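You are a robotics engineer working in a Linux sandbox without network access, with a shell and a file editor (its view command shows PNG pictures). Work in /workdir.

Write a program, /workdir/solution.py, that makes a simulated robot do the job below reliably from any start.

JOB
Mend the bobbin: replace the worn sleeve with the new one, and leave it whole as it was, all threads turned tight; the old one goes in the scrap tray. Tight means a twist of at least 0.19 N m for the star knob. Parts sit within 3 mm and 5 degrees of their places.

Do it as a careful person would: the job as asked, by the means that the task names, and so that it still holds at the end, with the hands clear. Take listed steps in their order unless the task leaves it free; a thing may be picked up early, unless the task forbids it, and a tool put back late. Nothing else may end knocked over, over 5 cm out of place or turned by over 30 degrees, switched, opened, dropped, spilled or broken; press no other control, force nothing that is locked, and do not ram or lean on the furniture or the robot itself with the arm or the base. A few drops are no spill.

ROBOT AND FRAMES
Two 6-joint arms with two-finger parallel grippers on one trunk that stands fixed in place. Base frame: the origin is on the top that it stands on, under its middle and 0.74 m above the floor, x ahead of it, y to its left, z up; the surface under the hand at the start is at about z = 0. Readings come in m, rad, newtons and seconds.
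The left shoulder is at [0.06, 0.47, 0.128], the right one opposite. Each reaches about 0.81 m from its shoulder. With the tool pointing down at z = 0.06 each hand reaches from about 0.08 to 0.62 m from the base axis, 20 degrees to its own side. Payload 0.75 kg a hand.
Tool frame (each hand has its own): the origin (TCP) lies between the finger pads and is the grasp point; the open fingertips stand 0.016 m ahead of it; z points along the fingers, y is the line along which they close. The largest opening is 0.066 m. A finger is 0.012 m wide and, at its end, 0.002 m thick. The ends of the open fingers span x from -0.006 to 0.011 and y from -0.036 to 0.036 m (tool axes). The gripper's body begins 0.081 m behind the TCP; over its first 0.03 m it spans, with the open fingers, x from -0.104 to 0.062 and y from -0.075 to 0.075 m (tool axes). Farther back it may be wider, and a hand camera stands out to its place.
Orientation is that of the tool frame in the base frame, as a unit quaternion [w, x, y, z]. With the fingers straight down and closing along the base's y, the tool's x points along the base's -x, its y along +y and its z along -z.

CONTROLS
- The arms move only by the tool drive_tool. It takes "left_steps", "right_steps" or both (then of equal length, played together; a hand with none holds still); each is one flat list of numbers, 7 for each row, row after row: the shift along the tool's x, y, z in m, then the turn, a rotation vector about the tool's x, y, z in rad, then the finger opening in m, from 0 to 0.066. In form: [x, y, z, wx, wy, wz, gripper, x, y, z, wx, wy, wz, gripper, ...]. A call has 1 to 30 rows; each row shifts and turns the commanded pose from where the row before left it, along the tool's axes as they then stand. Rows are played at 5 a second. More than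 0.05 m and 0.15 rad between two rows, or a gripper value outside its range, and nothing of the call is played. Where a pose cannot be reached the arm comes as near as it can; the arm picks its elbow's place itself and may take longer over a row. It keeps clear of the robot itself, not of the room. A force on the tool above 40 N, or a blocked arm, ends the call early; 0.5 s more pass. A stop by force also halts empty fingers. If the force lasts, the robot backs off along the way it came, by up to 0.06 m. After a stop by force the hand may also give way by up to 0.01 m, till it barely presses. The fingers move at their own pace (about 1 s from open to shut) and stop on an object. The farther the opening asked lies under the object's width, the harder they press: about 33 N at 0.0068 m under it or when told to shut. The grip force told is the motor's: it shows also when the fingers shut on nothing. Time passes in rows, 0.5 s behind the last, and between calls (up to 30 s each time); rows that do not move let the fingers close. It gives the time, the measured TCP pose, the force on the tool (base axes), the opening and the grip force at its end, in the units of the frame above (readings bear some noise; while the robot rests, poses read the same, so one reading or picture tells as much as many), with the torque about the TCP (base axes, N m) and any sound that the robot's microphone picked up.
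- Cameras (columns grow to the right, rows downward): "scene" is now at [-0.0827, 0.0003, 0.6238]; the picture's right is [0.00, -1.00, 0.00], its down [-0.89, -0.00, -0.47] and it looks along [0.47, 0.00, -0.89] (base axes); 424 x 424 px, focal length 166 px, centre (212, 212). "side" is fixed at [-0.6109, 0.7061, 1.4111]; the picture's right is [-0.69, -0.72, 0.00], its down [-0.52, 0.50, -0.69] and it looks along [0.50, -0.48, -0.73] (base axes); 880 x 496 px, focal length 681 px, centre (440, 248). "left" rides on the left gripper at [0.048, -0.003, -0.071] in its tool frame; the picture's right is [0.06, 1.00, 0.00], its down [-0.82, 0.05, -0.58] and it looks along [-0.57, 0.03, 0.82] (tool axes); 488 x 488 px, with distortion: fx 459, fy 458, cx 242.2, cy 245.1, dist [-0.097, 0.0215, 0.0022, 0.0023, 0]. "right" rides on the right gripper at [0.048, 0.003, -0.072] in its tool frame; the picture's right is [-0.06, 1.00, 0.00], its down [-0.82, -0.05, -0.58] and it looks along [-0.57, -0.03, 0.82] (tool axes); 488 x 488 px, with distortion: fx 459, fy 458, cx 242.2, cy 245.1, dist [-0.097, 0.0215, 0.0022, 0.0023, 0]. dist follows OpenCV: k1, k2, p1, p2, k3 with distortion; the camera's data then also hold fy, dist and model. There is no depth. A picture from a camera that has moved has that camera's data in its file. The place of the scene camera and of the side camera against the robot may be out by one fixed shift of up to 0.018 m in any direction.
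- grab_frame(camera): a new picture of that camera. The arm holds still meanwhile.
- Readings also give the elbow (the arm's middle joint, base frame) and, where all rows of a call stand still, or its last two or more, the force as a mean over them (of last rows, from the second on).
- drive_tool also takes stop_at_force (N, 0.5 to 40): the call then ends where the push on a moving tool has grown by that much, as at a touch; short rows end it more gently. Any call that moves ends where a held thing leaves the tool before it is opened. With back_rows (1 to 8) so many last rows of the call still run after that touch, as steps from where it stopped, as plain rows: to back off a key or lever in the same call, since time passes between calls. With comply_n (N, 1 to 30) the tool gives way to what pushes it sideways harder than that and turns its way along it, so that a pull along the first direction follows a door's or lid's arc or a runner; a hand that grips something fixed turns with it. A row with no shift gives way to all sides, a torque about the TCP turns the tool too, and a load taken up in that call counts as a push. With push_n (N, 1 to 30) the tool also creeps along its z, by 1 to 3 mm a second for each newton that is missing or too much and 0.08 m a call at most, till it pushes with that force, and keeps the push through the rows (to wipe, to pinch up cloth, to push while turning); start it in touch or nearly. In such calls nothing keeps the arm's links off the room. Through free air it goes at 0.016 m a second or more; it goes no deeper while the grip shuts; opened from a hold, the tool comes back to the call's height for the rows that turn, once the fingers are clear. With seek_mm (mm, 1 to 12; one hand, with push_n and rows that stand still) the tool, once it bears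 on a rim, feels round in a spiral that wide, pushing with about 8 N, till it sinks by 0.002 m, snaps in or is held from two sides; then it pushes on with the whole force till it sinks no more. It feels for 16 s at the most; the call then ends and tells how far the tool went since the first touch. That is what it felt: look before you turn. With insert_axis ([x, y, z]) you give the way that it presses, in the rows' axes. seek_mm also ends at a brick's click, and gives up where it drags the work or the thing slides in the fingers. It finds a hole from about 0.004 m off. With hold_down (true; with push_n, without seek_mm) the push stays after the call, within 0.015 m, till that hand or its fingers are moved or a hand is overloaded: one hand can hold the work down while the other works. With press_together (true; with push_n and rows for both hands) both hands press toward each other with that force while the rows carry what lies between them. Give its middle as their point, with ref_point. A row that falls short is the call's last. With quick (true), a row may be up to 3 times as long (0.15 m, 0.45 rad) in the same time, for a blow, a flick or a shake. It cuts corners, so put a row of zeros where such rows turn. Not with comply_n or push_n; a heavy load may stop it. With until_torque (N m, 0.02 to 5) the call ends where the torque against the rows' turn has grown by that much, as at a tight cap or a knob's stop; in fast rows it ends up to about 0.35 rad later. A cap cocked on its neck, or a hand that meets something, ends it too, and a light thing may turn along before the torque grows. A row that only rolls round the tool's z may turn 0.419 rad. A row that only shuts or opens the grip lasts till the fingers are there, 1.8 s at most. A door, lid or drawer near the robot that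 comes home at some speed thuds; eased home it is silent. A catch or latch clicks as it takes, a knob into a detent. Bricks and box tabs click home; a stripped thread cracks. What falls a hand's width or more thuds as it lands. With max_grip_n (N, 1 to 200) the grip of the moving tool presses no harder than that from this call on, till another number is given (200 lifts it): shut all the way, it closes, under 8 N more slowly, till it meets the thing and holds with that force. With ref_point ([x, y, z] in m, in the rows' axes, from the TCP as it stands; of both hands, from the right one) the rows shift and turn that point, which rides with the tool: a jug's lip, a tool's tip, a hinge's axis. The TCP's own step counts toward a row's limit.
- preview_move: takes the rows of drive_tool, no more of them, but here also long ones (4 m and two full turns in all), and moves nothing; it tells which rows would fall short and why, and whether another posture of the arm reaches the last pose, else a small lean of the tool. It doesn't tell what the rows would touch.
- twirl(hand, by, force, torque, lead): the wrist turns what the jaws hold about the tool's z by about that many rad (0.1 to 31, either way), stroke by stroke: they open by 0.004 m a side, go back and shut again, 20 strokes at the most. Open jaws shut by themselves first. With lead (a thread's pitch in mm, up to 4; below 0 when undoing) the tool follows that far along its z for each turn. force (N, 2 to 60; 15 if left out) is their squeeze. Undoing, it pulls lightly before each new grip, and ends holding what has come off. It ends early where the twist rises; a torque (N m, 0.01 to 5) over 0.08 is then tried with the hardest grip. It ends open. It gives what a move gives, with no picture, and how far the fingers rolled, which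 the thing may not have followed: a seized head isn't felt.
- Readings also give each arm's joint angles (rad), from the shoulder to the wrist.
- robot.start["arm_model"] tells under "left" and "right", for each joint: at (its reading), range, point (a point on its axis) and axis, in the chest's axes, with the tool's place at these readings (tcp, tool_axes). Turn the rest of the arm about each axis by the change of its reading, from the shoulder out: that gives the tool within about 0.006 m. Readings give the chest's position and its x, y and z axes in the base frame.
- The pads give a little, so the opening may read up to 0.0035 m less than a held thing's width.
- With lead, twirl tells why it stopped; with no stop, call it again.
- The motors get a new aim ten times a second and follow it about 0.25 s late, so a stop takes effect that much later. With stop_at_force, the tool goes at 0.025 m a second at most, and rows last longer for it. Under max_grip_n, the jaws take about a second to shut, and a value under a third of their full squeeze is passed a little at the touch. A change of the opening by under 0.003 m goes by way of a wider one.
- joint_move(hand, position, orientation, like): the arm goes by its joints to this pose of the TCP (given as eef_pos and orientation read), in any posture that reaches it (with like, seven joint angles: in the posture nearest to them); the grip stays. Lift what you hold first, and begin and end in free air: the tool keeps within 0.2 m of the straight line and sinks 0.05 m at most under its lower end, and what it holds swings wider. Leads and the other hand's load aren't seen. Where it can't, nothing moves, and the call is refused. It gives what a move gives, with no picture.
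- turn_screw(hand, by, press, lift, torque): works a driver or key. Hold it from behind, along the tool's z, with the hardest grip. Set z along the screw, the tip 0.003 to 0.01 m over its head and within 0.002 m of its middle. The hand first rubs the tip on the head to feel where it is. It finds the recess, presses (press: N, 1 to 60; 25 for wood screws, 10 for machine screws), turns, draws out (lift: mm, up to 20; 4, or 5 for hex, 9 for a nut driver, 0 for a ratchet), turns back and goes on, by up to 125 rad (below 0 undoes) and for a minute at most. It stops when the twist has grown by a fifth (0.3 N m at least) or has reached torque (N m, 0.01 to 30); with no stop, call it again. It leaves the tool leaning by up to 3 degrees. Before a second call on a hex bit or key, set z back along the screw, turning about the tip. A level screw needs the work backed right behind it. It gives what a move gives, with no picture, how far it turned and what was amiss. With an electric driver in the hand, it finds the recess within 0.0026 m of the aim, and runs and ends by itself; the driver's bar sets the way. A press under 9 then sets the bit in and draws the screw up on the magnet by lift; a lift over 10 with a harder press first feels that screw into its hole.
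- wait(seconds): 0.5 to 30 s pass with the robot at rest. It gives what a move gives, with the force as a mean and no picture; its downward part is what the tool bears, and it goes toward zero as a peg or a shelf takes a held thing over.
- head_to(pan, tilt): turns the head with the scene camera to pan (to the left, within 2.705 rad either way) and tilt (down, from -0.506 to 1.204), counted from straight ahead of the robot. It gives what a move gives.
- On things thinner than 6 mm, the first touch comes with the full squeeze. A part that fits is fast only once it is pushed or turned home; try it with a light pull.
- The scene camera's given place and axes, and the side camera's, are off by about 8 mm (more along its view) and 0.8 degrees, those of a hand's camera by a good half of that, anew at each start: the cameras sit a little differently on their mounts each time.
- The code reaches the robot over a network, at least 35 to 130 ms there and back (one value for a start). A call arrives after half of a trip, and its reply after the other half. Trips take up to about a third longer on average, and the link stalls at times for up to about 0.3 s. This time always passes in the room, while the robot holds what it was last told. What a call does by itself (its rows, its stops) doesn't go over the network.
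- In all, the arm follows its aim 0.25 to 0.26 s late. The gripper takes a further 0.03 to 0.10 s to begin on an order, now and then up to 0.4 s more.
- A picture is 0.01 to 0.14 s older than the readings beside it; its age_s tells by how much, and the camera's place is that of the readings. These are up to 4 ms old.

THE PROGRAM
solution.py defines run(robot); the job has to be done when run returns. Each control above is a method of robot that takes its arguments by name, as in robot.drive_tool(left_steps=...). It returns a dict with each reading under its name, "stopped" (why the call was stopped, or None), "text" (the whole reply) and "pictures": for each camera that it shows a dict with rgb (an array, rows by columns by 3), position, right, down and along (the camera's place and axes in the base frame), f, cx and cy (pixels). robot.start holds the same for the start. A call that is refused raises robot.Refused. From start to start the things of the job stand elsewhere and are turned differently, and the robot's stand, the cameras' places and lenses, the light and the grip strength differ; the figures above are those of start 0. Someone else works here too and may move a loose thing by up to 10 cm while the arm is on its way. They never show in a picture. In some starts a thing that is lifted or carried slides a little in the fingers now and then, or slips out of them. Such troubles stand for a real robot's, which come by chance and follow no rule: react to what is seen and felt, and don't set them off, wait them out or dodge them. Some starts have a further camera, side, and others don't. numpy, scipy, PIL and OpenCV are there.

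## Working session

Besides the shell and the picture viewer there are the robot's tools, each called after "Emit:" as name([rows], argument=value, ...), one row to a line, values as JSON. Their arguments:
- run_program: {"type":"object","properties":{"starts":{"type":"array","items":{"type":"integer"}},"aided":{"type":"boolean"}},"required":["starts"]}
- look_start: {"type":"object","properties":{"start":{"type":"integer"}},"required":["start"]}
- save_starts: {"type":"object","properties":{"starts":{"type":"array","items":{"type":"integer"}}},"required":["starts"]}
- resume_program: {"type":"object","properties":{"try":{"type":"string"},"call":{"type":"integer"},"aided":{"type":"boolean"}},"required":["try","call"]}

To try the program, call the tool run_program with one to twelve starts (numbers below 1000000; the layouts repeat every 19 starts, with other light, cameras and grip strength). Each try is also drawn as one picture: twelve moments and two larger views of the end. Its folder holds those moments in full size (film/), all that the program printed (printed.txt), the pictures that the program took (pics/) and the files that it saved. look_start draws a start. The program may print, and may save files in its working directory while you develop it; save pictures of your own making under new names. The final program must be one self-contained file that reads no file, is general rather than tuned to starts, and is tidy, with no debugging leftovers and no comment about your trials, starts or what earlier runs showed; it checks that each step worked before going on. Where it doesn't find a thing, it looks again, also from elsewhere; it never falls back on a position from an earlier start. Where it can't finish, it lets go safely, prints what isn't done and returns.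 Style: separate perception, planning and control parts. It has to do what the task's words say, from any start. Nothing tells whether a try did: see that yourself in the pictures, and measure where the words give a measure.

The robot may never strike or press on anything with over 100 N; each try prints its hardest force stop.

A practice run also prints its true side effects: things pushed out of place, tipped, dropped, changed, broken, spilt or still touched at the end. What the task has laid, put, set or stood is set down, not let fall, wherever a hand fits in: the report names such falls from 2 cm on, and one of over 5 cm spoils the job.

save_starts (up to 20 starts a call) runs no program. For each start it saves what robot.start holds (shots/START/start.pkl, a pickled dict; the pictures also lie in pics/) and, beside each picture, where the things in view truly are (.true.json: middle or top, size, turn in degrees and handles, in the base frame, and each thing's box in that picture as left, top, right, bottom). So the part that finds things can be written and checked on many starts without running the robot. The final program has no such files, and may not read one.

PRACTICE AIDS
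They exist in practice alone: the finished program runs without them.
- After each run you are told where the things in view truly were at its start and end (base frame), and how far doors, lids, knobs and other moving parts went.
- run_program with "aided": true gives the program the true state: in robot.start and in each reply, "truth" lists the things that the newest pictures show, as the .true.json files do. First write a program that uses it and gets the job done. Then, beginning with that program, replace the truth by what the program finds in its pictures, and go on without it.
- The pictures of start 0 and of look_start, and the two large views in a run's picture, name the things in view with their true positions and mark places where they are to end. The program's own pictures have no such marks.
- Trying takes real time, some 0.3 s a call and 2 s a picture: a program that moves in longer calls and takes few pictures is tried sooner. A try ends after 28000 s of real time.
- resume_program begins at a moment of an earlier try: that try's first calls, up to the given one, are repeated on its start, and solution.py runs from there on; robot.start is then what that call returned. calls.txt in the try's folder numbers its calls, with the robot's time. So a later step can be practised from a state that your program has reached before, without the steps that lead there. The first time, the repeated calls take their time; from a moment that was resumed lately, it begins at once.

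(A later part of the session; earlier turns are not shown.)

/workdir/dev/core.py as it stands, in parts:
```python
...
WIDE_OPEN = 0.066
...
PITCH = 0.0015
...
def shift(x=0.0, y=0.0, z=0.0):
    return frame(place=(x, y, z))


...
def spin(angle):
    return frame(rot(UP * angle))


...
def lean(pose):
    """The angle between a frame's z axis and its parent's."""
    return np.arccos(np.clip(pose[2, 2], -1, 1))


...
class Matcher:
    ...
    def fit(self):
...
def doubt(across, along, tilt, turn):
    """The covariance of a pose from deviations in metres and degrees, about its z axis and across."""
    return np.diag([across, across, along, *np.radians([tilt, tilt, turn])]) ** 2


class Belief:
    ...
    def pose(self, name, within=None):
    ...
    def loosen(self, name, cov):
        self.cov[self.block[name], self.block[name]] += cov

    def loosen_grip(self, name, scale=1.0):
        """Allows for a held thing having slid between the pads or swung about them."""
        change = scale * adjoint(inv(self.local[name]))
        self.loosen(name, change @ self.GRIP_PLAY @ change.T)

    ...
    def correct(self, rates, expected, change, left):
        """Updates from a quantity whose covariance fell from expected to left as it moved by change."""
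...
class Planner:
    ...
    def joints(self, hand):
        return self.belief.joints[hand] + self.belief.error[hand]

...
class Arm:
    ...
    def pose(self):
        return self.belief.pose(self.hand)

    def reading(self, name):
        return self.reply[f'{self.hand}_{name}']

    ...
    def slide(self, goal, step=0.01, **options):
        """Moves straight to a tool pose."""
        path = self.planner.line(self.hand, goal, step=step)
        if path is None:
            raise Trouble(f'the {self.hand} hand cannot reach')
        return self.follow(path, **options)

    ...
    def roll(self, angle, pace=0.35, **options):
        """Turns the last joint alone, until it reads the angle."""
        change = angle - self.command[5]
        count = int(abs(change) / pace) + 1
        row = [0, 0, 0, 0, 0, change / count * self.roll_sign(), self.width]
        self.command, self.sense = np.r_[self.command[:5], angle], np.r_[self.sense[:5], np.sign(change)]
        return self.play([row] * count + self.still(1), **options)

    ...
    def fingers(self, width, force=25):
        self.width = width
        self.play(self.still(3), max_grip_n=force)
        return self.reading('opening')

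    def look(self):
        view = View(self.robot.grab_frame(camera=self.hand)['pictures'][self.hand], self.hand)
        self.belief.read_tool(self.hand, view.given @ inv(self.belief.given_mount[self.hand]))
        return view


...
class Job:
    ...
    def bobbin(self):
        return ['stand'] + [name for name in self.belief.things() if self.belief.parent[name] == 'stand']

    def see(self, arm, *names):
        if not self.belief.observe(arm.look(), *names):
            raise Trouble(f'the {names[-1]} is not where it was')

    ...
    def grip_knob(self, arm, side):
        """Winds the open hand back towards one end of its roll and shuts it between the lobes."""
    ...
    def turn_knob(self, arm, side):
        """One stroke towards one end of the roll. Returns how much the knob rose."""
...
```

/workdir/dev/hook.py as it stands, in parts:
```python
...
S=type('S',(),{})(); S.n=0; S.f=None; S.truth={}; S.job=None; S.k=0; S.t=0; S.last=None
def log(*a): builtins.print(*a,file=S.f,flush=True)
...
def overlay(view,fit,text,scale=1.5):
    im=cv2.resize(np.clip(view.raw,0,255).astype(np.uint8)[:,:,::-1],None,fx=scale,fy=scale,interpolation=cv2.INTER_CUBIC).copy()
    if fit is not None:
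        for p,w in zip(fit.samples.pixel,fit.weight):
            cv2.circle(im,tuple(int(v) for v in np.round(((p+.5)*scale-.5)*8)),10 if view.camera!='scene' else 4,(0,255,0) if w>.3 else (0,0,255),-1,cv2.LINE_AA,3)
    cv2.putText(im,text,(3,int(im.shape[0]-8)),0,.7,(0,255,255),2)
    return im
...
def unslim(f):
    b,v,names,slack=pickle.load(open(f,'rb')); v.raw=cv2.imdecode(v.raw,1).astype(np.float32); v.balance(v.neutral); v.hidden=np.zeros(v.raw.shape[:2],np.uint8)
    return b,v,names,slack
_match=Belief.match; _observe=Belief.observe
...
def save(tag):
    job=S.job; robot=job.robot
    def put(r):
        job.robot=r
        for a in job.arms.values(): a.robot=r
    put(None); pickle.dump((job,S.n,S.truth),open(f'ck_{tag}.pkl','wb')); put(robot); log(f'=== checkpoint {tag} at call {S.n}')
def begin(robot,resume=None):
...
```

View /workdir/pics/m.png

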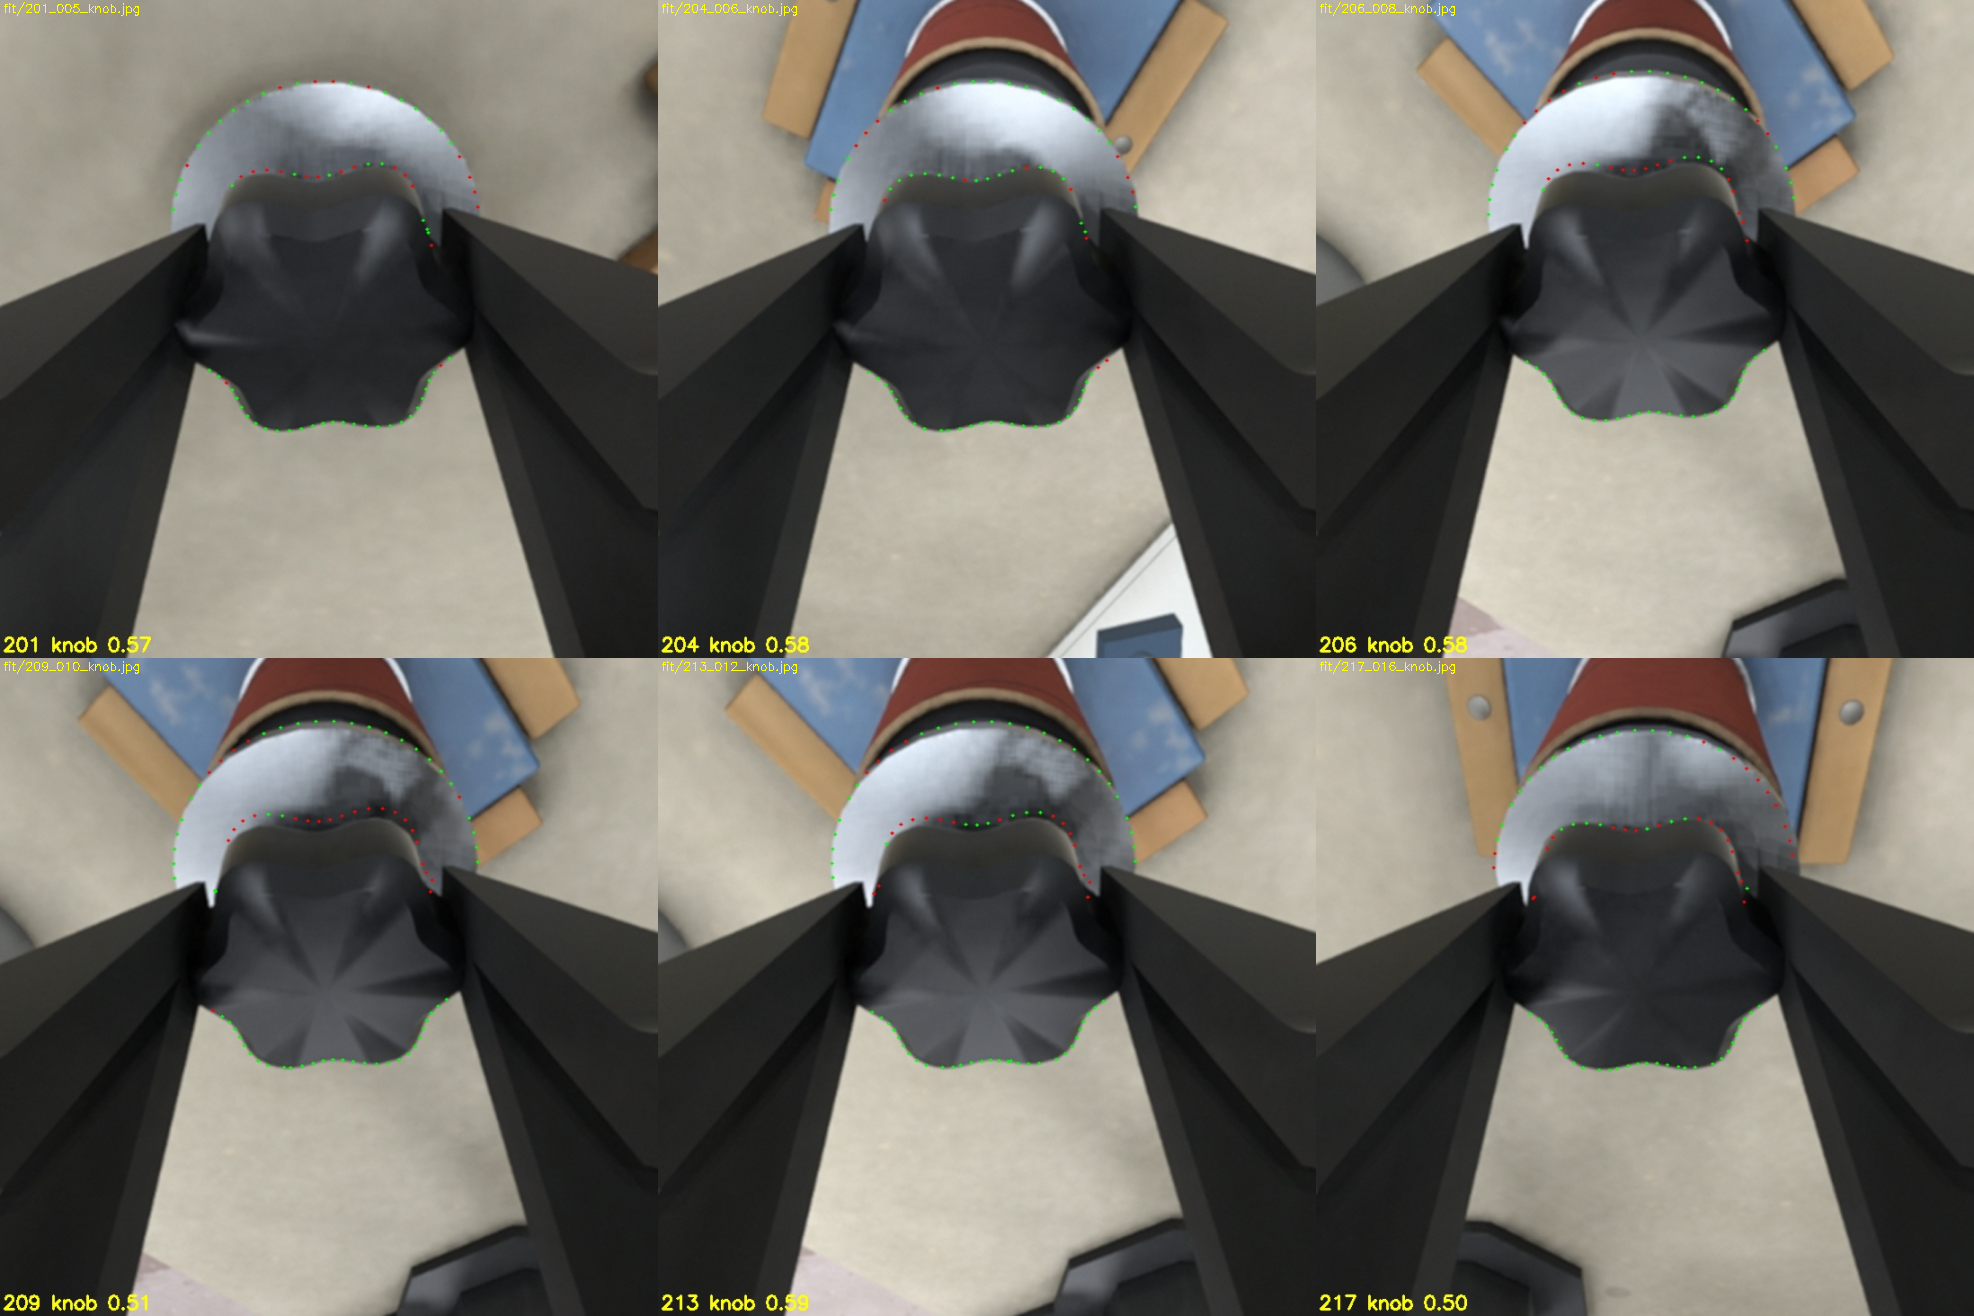

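```bash
cd /workdir; cat > dev/t5.py <<'E'
import sys; sys.path.insert(0,'/workdir/dev')
from hook import *
import hook, glob
ims=[]
for run,c,n in [(13,c,'knob') for c in (199,201,204,206,209,213,215,217)]+[(10,132,'worn'),(11,183,'new'),(12,182,'new')]:
    f=glob.glob(f'runs/0{run}_start0/fit/{c}_*_{n}.pkl')[0]
    for sc in (0,2,4):
        b,v,names,slack=unslim(f); b.loosen_grip(n,sc); t0=time.time(); fit=hook._match(b,v,names,slack); b.correct(*fit.evidence)
        T=b.pose(n); L=b.local[n]
        print(c,sc,f'sum {fit.weight.sum():.1f} merit {fit.merit:.1f} n {len(fit.weight)}',(L[:3,3]*1e3).round(1),np.degrees(L[:2,2]).round(1),'z',round(T[2,3]*1e3,1),'tilt',np.degrees(lean(T)).round(1),f'{time.time()-t0:.2f}')
    if c in(206,209,217,132,183,182): ims.append(overlay(v,fit,str(c),1.3))
cv2.imwrite('pics/m.png',np.vstack([np.hstack(ims[:3]),np.hstack(ims[3:])]))
E
export OMP_NUM_THREADS=1 OPENBLAS_NUM_THREADS=1; python3 dev/t5.py
```

```text
199 0 sum 48.6 merit 48.5 n 76 [ 0.9  0.  26.8] [-0.5  0.1] z 0.1 tilt 0.3 0.05
199 2 sum 48.3 merit 48.2 n 76 [ 1.   0.  26.8] [-0.7  0.1] z 0.2 tilt 0.5 0.03
199 4 sum 47.4 merit 47.3 n 76 [ 1.   0.  26.8] [-0.8  0.2] z 0.1 tilt 0.6 0.05
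201 0 sum 42.7 merit 42.4 n 74 [ 0.3 -0.1 27.3] [0.7 0.5] z 27.5 tilt 1.5 0.08
201 2 sum 40.6 merit 40.4 n 76 [ 0.4 -0.2 27.5] [-1.3  0.3] z 27.3 tilt 1.2 0.09
201 4 sum 44.0 merit 43.9 n 76 [ 0.1 -0.3 27.3] [0.9 0.9] z 27.4 tilt 2.0 0.09
204 0 sum 43.8 merit 43.4 n 75 [ 0.3 -0.1 27.5] [-0.9  0.6] z 156.4 tilt 1.7 0.09
204 2 sum 44.5 merit 44.4 n 75 [ 0.3 -0.1 27.5] [-1.1  0.5] z 156.4 tilt 1.9 0.09
204 4 sum 44.4 merit 44.4 n 76 [ 0.3 -0.1 27.5] [-1.1  0.4] z 156.4 tilt 1.9 0.13
206 0 sum 44.6 merit 43.7 n 77 [ 1.7 -0.  28.6] [-1.6  0.3] z 154.9 tilt 2.6 0.09
206 2 sum 46.0 merit 45.6 n 79 [ 0.9 -0.5 29.6] [-2.9  1.1] z 153.9 tilt 4.0 0.09
206 4 sum 46.0 merit 45.8 n 79 [ 0.9 -0.5 29.7] [-2.9  1.2] z 153.9 tilt 4.1 0.10
209 0 sum 41.4 merit 40.0 n 80 [ 2.6  0.1 30.5] [-3.7  0.2] z 143.3 tilt 2.3 0.09
209 2 sum 49.0 merit 48.4 n 81 [ 2.7  0.  30.8] [-5.1  0.2] z 143.0 tilt 3.7 0.10
209 4 sum 49.3 merit 49.1 n 80 [ 2.7  0.1 30.8] [-5.1  0.1] z 143.0 tilt 3.8 0.10
213 0 sum 48.7 merit 48.0 n 83 [ 2.6  0.  30.8] [-4.6  0.3] z 135.9 tilt 1.7 0.09
213 2 sum 50.3 merit 50.1 n 81 [ 2.7  0.  30.8] [-4.9  0.2] z 135.8 tilt 2.0 0.07
213 4 sum 50.4 merit 50.4 n 81 [ 2.7  0.  30.8] [-5.   0.2] z 135.8 tilt 2.1 0.03
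215 0 sum 44.8 merit 44.6 n 80 [ 1.9 -0.  31. ] [-3.5  0.4] z 129.3 tilt 0.5 0.09
215 2 sum 46.4 merit 46.0 n 81 [ 1.2 -0.5 31.8] [-3.9  1.2] z 128.6 tilt 0.7 0.09
215 4 sum 50.0 merit 49.8 n 79 [ 2.1 -0.1 31.2] [-5.5  0.1] z 129.0 tilt 1.6 0.07
217 0 sum 40.5 merit 39.1 n 81 [ 1.   0.3 31.4] [-3.4 -0.4] z 127.1 tilt 2.2 0.09
217 2 sum 45.7 merit 45.0 n 81 [ 1.1  0.4 31.4] [-3.7 -1. ] z 127.1 tilt 1.7 0.09
217 4 sum 47.5 merit 47.1 n 79 [ 1.2  0.5 31.4] [-4.  -1.8] z 127.1 tilt 1.0 0.10
132 0 sum 43.9 merit 43.3 n 110 [-38.2  -2.1  60.5] [29.3  1.8] z 49.3 tilt 0.4 0.11
132 2 sum 69.9 merit 69.4 n 110 [-34.9  -1.1  62. ] [27.   1.1] z 49.8 tilt 2.6 0.04
132 4 sum 69.9 merit 69.7 n 110 [-34.9  -1.1  62. ] [27.   1.1] z 49.8 tilt 2.6 0.04
183 0 sum 16.2 merit 14.1 n 90 [-40.5  -0.1  58.5] [31.4  0.3] z 104.8 tilt 1.9 0.09
183 2 sum 35.0 merit 32.5 n 92 [-41.2   0.5  54.7] [33.7  0.4] z 107.6 tilt 2.7 0.10
183 4 sum 35.8 merit 34.9 n 92 [-42.2   0.6  53.9] [34.4  0.4] z 107.8 tilt 3.4 0.09
182 0 sum 38.6 merit 38.6 n 65 [-37.5   0.7  57.3] [30.8 -0.5] z 62.2 tilt 1.0 0.09
182 2 sum 38.7 merit 38.6 n 64 [-37.8   1.2  57.1] [31.  -0.9] z 62.2 tilt 1.4 0.08
182 4 sum 39.4 merit 39.2 n 64 [-38.    2.5  57. ] [31.1 -1.8] z 62.2 tilt 2.3 0.19
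```

View /workdir/pics/m.png

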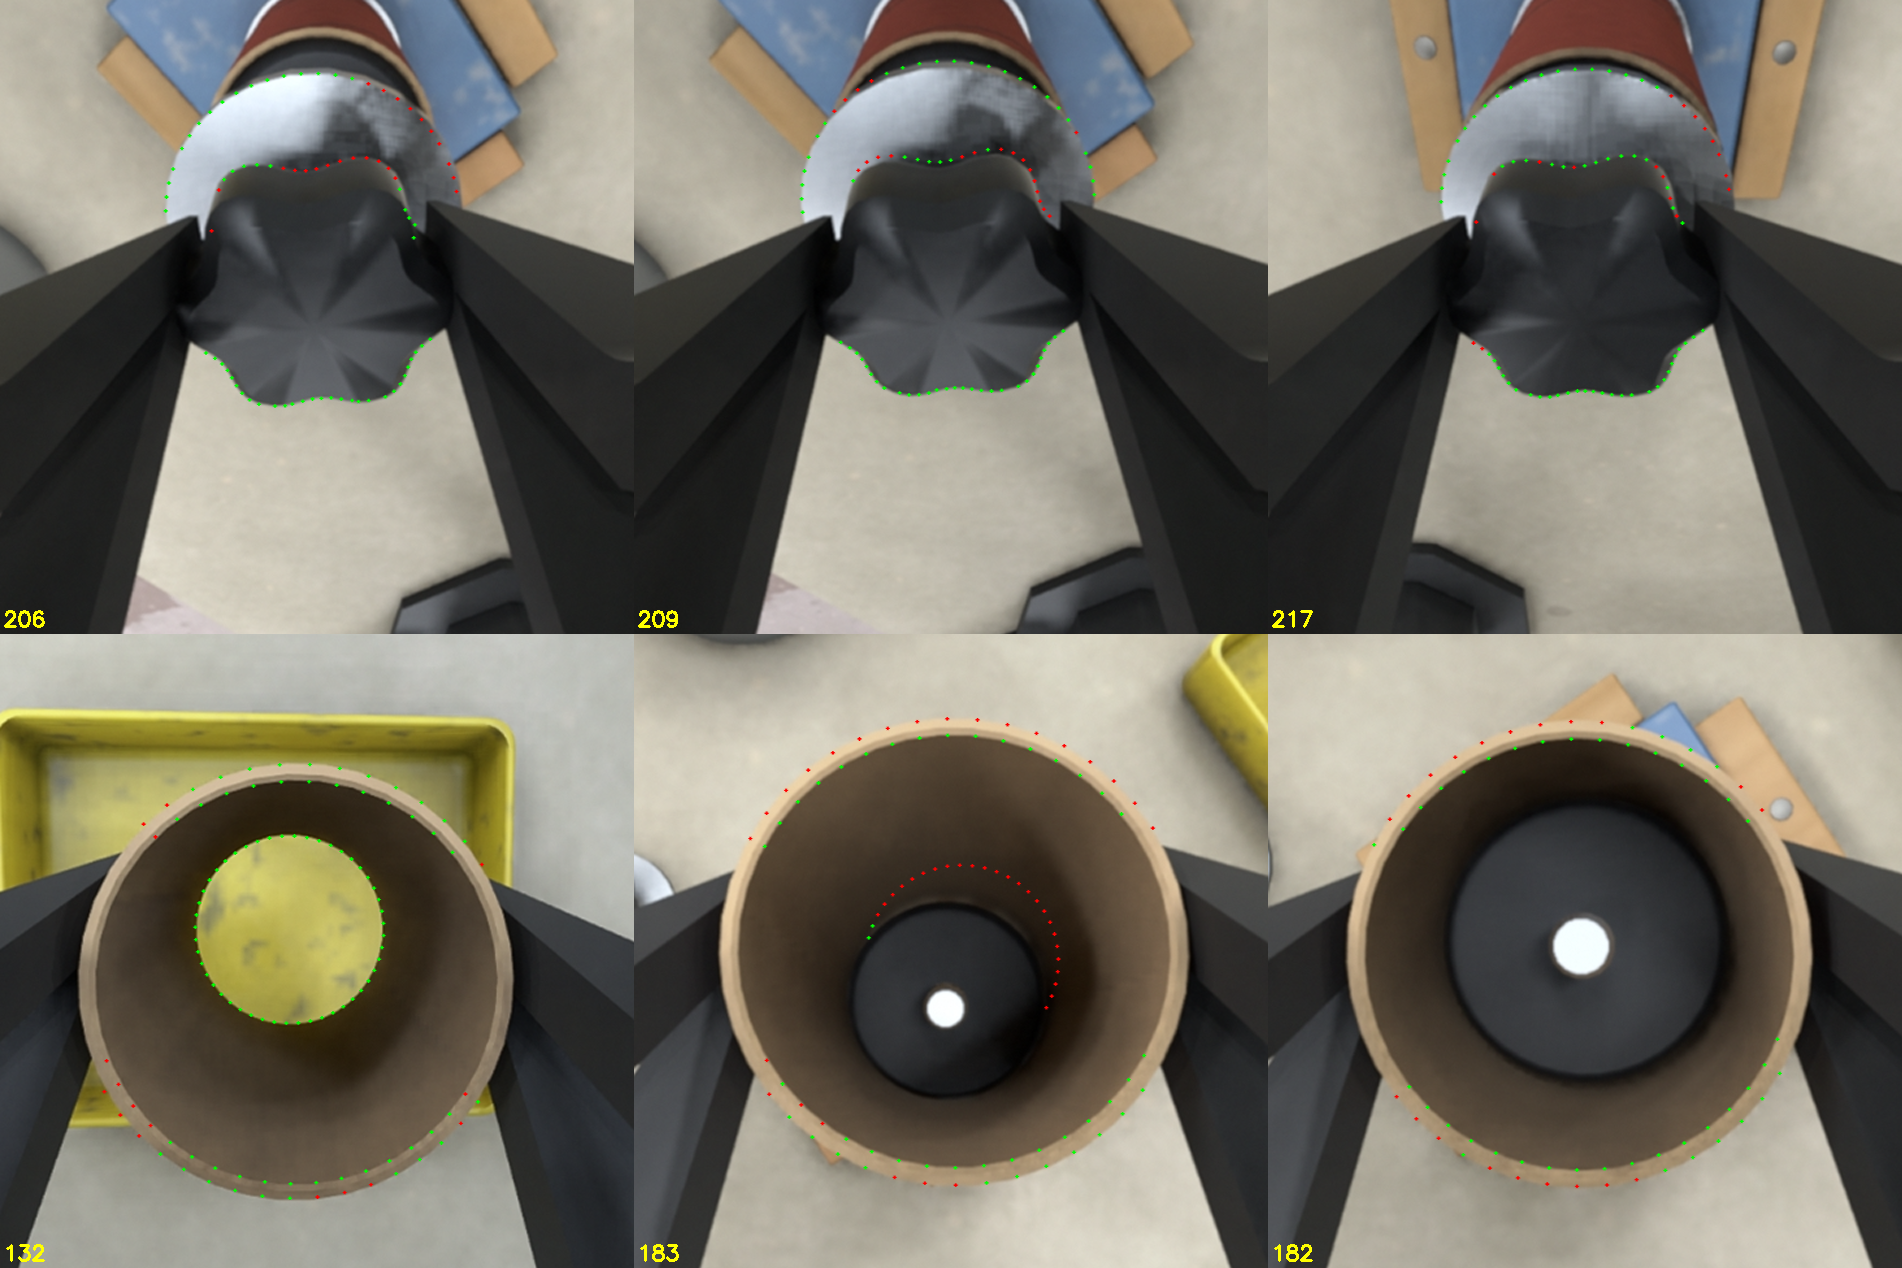

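```bash
cd /workdir; cat > solution.py <<'E'
import sys; sys.path.insert(0,'/workdir/dev')
from hook import *
def run(robot):
    job=begin(robot,'/workdir/runs/013_start0/ck_near.pkl'); b=job.belief; P=job.planner
    arm=job.arms['right']
    job.grip_knob(arm,-1); job.turn_knob(arm,1) if False else None
    arm.roll(arm.command[5]+2.5); 
    b.local['knob']=b.local['knob']@shift(z=-2.5/2/np.pi*PITCH)@spin(-2.5)
    arm.fingers(WIDE_OPEN); b.loosen('knob',doubt(2e-4,0.001,0.2,6)); job.see(arm,*job.bobbin())
    job.grip_knob(arm,-1); save('last')
    for k in range(45):
        arm.roll(arm.command[5]+0.1,pace=0.05)
        t=arm.reading('ft_torque')[2]
        log('TQ',round(arm.command[5],3),round(b.joints['right'][5],3),t,arm.reading('opening'),arm.reading('grasp_force'))
        if abs(t)>0.45: break
    save('tight')
    arm.fingers(WIDE_OPEN); arm.slide(shift(z=0.05)@arm.pose()); b.loosen('knob',doubt(2e-4,0.001,0.2,20)); job.see(arm,*job.bobbin())
E
```

```text
(no output)
```

Emit:
resume_program(try="013_start0", call=248, aided=true)

```text
start 0: the program ran to its end; ended at 571 s after 48 calls; force stops 0; side effects: none; picture: runs/014_start0/film.png
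truly, at the start (base frame, m): new sleeve middle [0.248, -0.271, 0.044], turned -35.0 degrees; star knob middle [0.215, -0.03, 0.135], turned -90.0 degrees; worn sleeve middle [0.215, -0.03, 0.074], turned -90.0 degrees; drum scrap top [0.215, 0.2, 0.004], turned -87.0 degrees; bobbin stand middle [0.215, -0.03, 0.067], turned -90.0 degrees; scrap tray middle [0.215, 0.2, 0.018], turned -87.0 degrees; leaflet middle [0.548, -0.406, 0.133], turned -87.0 degrees
truly, at the end (base frame, m): new sleeve middle [0.215, -0.03, 0.074], turned -107.0 degrees; star knob middle [0.215, -0.03, 0.135], turned -8.0 degrees; worn sleeve middle [0.215, 0.206, 0.048], turned -120.0 degrees; drum scrap top [0.215, 0.2, 0.004], turned -87.0 degrees; bobbin stand middle [0.215, -0.03, 0.067], turned -91.0 degrees; scrap tray middle [0.215, 0.2, 0.018], turned -87.0 degrees
```

```bash
cd /workdir/runs/014_start0; grep 'TQ\|knob\|>>\|===' log.txt | cut -c1-230; cat printed.txt; tail -5 calls.txt | cut -c1-300
```

```text
   fit right 254 stand+knob+new 0.58 n=230 each [0.69, 0.49, 0.65] |u| 1.0 [-0.2 -0.2 -0.1][-0.   0.  -0.1] [0.  0.  0.3][ 0.1 -0.1  1.3] [-0.  -0.1 -0.1][ 0.  -0.  -0.1] 0.35s
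      knob: [ 0.2176 -0.0288  0.1363] tilt 1.02 yaw -78 | in stand: [ -0.1  -0.6 120.2] ax [ 0.019 -0.003  1.   ] | true [0.215, -0.03, 0.136] tilt 0 yaw -168.0
=== checkpoint last at call 257
TQ -1.969 -1.98 0.06 0.0377 22.2
TQ -1.869 -1.877 0.06 0.0377 22.6
TQ -1.769 -1.78 0.08 0.0377 22.6
TQ -1.669 -1.678 0.05 0.0377 22.8
TQ -1.569 -1.582 0.11 0.0377 22.2
TQ -1.469 -1.479 0.08 0.0377 22.5
TQ -1.369 -1.382 0.06 0.0377 22.5
TQ -1.269 -1.28 0.1 0.0377 22.5
TQ -1.169 -1.178 0.15 0.0377 22.2
TQ -1.069 -1.079 0.08 0.0377 23.1
TQ -0.969 -0.98 0.1 0.0377 22.3
TQ -0.869 -0.88 0.07 0.0377 22.3
TQ -0.769 -0.782 0.11 0.0377 23.3
TQ -0.669 -0.683 0.07 0.0377 22.8
TQ -0.569 -0.584 0.03 0.0377 22.1
TQ -0.469 -0.484 0.07 0.0377 23.1
TQ -0.369 -0.384 0.04 0.0377 22.4
TQ -0.269 -0.282 0.07 0.0377 23.3
TQ -0.169 -0.185 0.07 0.0377 22.8
TQ -0.069 -0.087 0.11 0.0377 22.3
TQ 0.031 0.015 0.06 0.0377 22.3
TQ 0.131 0.117 0.06 0.0377 22.2
TQ 0.231 0.218 0.09 0.0377 22.8
TQ 0.331 0.315 0.07 0.0377 22.5
TQ 0.431 0.413 0.06 0.0377 22.4
TQ 0.531 0.518 0.1 0.0377 22.6
TQ 0.631 0.615 0.05 0.0377 22.8
TQ 0.731 0.716 0.09 0.0377 22.7
TQ 0.831 0.818 0.11 0.0377 22.6
TQ 0.931 0.916 0.07 0.0377 23.1
TQ 1.031 1.013 0.14 0.0377 22.6
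TQ 1.131 1.104 0.24 0.0377 22.8
TQ 1.231 1.197 0.3 0.0377 22.8
TQ 1.331 1.291 0.35 0.0377 22.5
TQ 1.431 1.383 0.4 0.0377 23.0
TQ 1.531 1.451 0.75 0.0377 23.1
=== checkpoint tight at call 293
   fit right 296 stand+knob+new 0.66 n=235 each [0.87, 0.65, 0.55] |u| 1.6 [-0.1 -0.8 -0.2][-0.1 -0.   0.1] [ 0.4 -0.2 -0.8][  0.2  -0.  -20.2] [ 0.  -0.8 -0.2][-0.1 -0.   0.1] 0.09s
      knob: [ 0.2175 -0.0288  0.1358] tilt 0.87 yaw -98 | in stand: [ -0.2  -0.6 119.6] ax [ 0.016 -0.004  1.   ] | true [0.215, -0.03, 0.135] tilt 0 yaw -8.0
292 566.2 s drive_tool
293 567.6 s drive_tool
294 569.2 s drive_tool
295 571.2 s drive_tool
296 571.3 s grab_frame
```

```bash
cd /workdir; cat > solution.py <<'E'
import sys; sys.path.insert(0,'/workdir/dev')
from hook import *
def run(robot):
    job=begin(robot,'/workdir/runs/014_start0/ck_tight.pkl'); b=job.belief; P=job.planner
    arm=job.arms['right']
    def step(d):
        arm.roll(arm.command[5]+d,pace=0.05)
        t=arm.reading('ft_torque')[2]
        log('TQ',round(arm.command[5],3),round(b.joints['right'][5],3),'lead',round(arm.command[5]-b.joints['right'][5],3),t,arm.reading('opening'),arm.reading('grasp_force'),S.truth['star knob']['yaw'])
        arm.look()
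    for k in range(18): step(-0.05)
    arm.roll(1.4)
    for k in range(14): step(0.04)
    arm.fingers(WIDE_OPEN); arm.slide(shift(z=0.05)@arm.pose()); arm.look()
E
```

```text
(no output)
```

Emit:
resume_program(try="014_start0", call=293, aided=true)

```text
start 0: the program ran to its end; ended at 612 s after 68 calls; force stops 0; side effects: none; picture: runs/015_start0/film.png
truly, at the start (base frame, m): new sleeve middle [0.248, -0.271, 0.044], turned -35.0 degrees; star knob middle [0.215, -0.03, 0.135], turned -90.0 degrees; worn sleeve middle [0.215, -0.03, 0.074], turned -90.0 degrees; drum scrap top [0.215, 0.2, 0.004], turned -87.0 degrees; bobbin stand middle [0.215, -0.03, 0.067], turned -90.0 degrees; scrap tray middle [0.215, 0.2, 0.018], turned -87.0 degrees; leaflet middle [0.548, -0.406, 0.133], turned -87.0 degrees
truly, at the end (base frame, m): new sleeve middle [0.215, -0.03, 0.074], turned -107.0 degrees; star knob middle [0.215, -0.03, 0.135], turned -8.0 degrees; worn sleeve middle [0.215, 0.206, 0.048], turned -120.0 degrees; drum scrap top [0.215, 0.2, 0.004], turned -87.0 degrees; bobbin stand middle [0.215, -0.03, 0.067], turned -91.0 degrees; scrap tray middle [0.215, 0.2, 0.018], turned -87.0 degrees
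```

```bash
cd /workdir/runs/015_start0; grep 'TQ\|knob\|>>\|===' log.txt | cut -c1-230; cat printed.txt
```

```text
TQ 1.481 1.451 lead 0.031 0.29 0.0375 22.3 -8.0
TQ 1.431 1.449 lead -0.017 -0.16 0.0375 22.9 -8.0
TQ 1.381 1.422 lead -0.04 -0.4 0.0376 22.9 -7.0
TQ 1.331 1.373 lead -0.042 -0.42 0.0376 23.1 -4.0
TQ 1.281 1.316 lead -0.034 -0.36 0.0376 22.5 -1.0
TQ 1.231 1.267 lead -0.036 -0.35 0.0376 22.7 2.0
TQ 1.181 1.211 lead -0.03 -0.32 0.0376 23.2 5.0
TQ 1.131 1.156 lead -0.024 -0.21 0.0376 23.0 8.0
TQ 1.081 1.104 lead -0.022 -0.22 0.0376 22.6 11.0
TQ 1.031 1.046 lead -0.015 -0.15 0.0376 22.8 14.0
TQ 0.981 0.989 lead -0.007 -0.1 0.0376 22.7 18.0
TQ 0.931 0.937 lead -0.006 -0.1 0.0376 22.7 21.0
TQ 0.881 0.886 lead -0.005 -0.04 0.0376 23.0 24.0
TQ 0.831 0.839 lead -0.008 -0.06 0.0376 22.3 26.0
TQ 0.781 0.786 lead -0.004 -0.06 0.0376 22.7 29.0
TQ 0.731 0.735 lead -0.003 -0.09 0.0376 22.6 32.0
TQ 0.681 0.683 lead -0.001 -0.04 0.0376 22.2 35.0
TQ 0.631 0.637 lead -0.005 -0.05 0.0376 22.9 38.0
TQ 1.44 1.394 lead 0.046 0.42 0.0376 22.6 -5.0
TQ 1.48 1.428 lead 0.052 0.42 0.0376 22.6 -7.0
TQ 1.52 1.44 lead 0.08 0.66 0.0376 23.1 -8.0
TQ 1.56 1.46 lead 0.1 0.89 0.0377 22.8 -8.0
TQ 1.6 1.496 lead 0.104 0.9 0.038 24.5 -8.0
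TQ 1.64 1.519 lead 0.121 1.07 0.0385 25.8 -8.0
TQ 1.68 1.575 lead 0.105 0.88 0.0385 27.3 -8.0
TQ 1.72 1.611 lead 0.109 0.96 0.0392 27.8 -8.0
TQ 1.76 1.656 lead 0.104 0.93 0.0394 29.5 -8.0
TQ 1.8 1.689 lead 0.111 0.95 0.0402 30.2 -8.0
TQ 1.84 1.73 lead 0.11 0.97 0.0402 31.3 -8.0
TQ 1.88 1.763 lead 0.117 0.99 0.0404 32.2 -8.0
TQ 1.92 1.803 lead 0.117 0.99 0.0406 32.6 -8.0
TQ 1.96 1.858 lead 0.102 0.93 0.0402 32.0 -8.0
```

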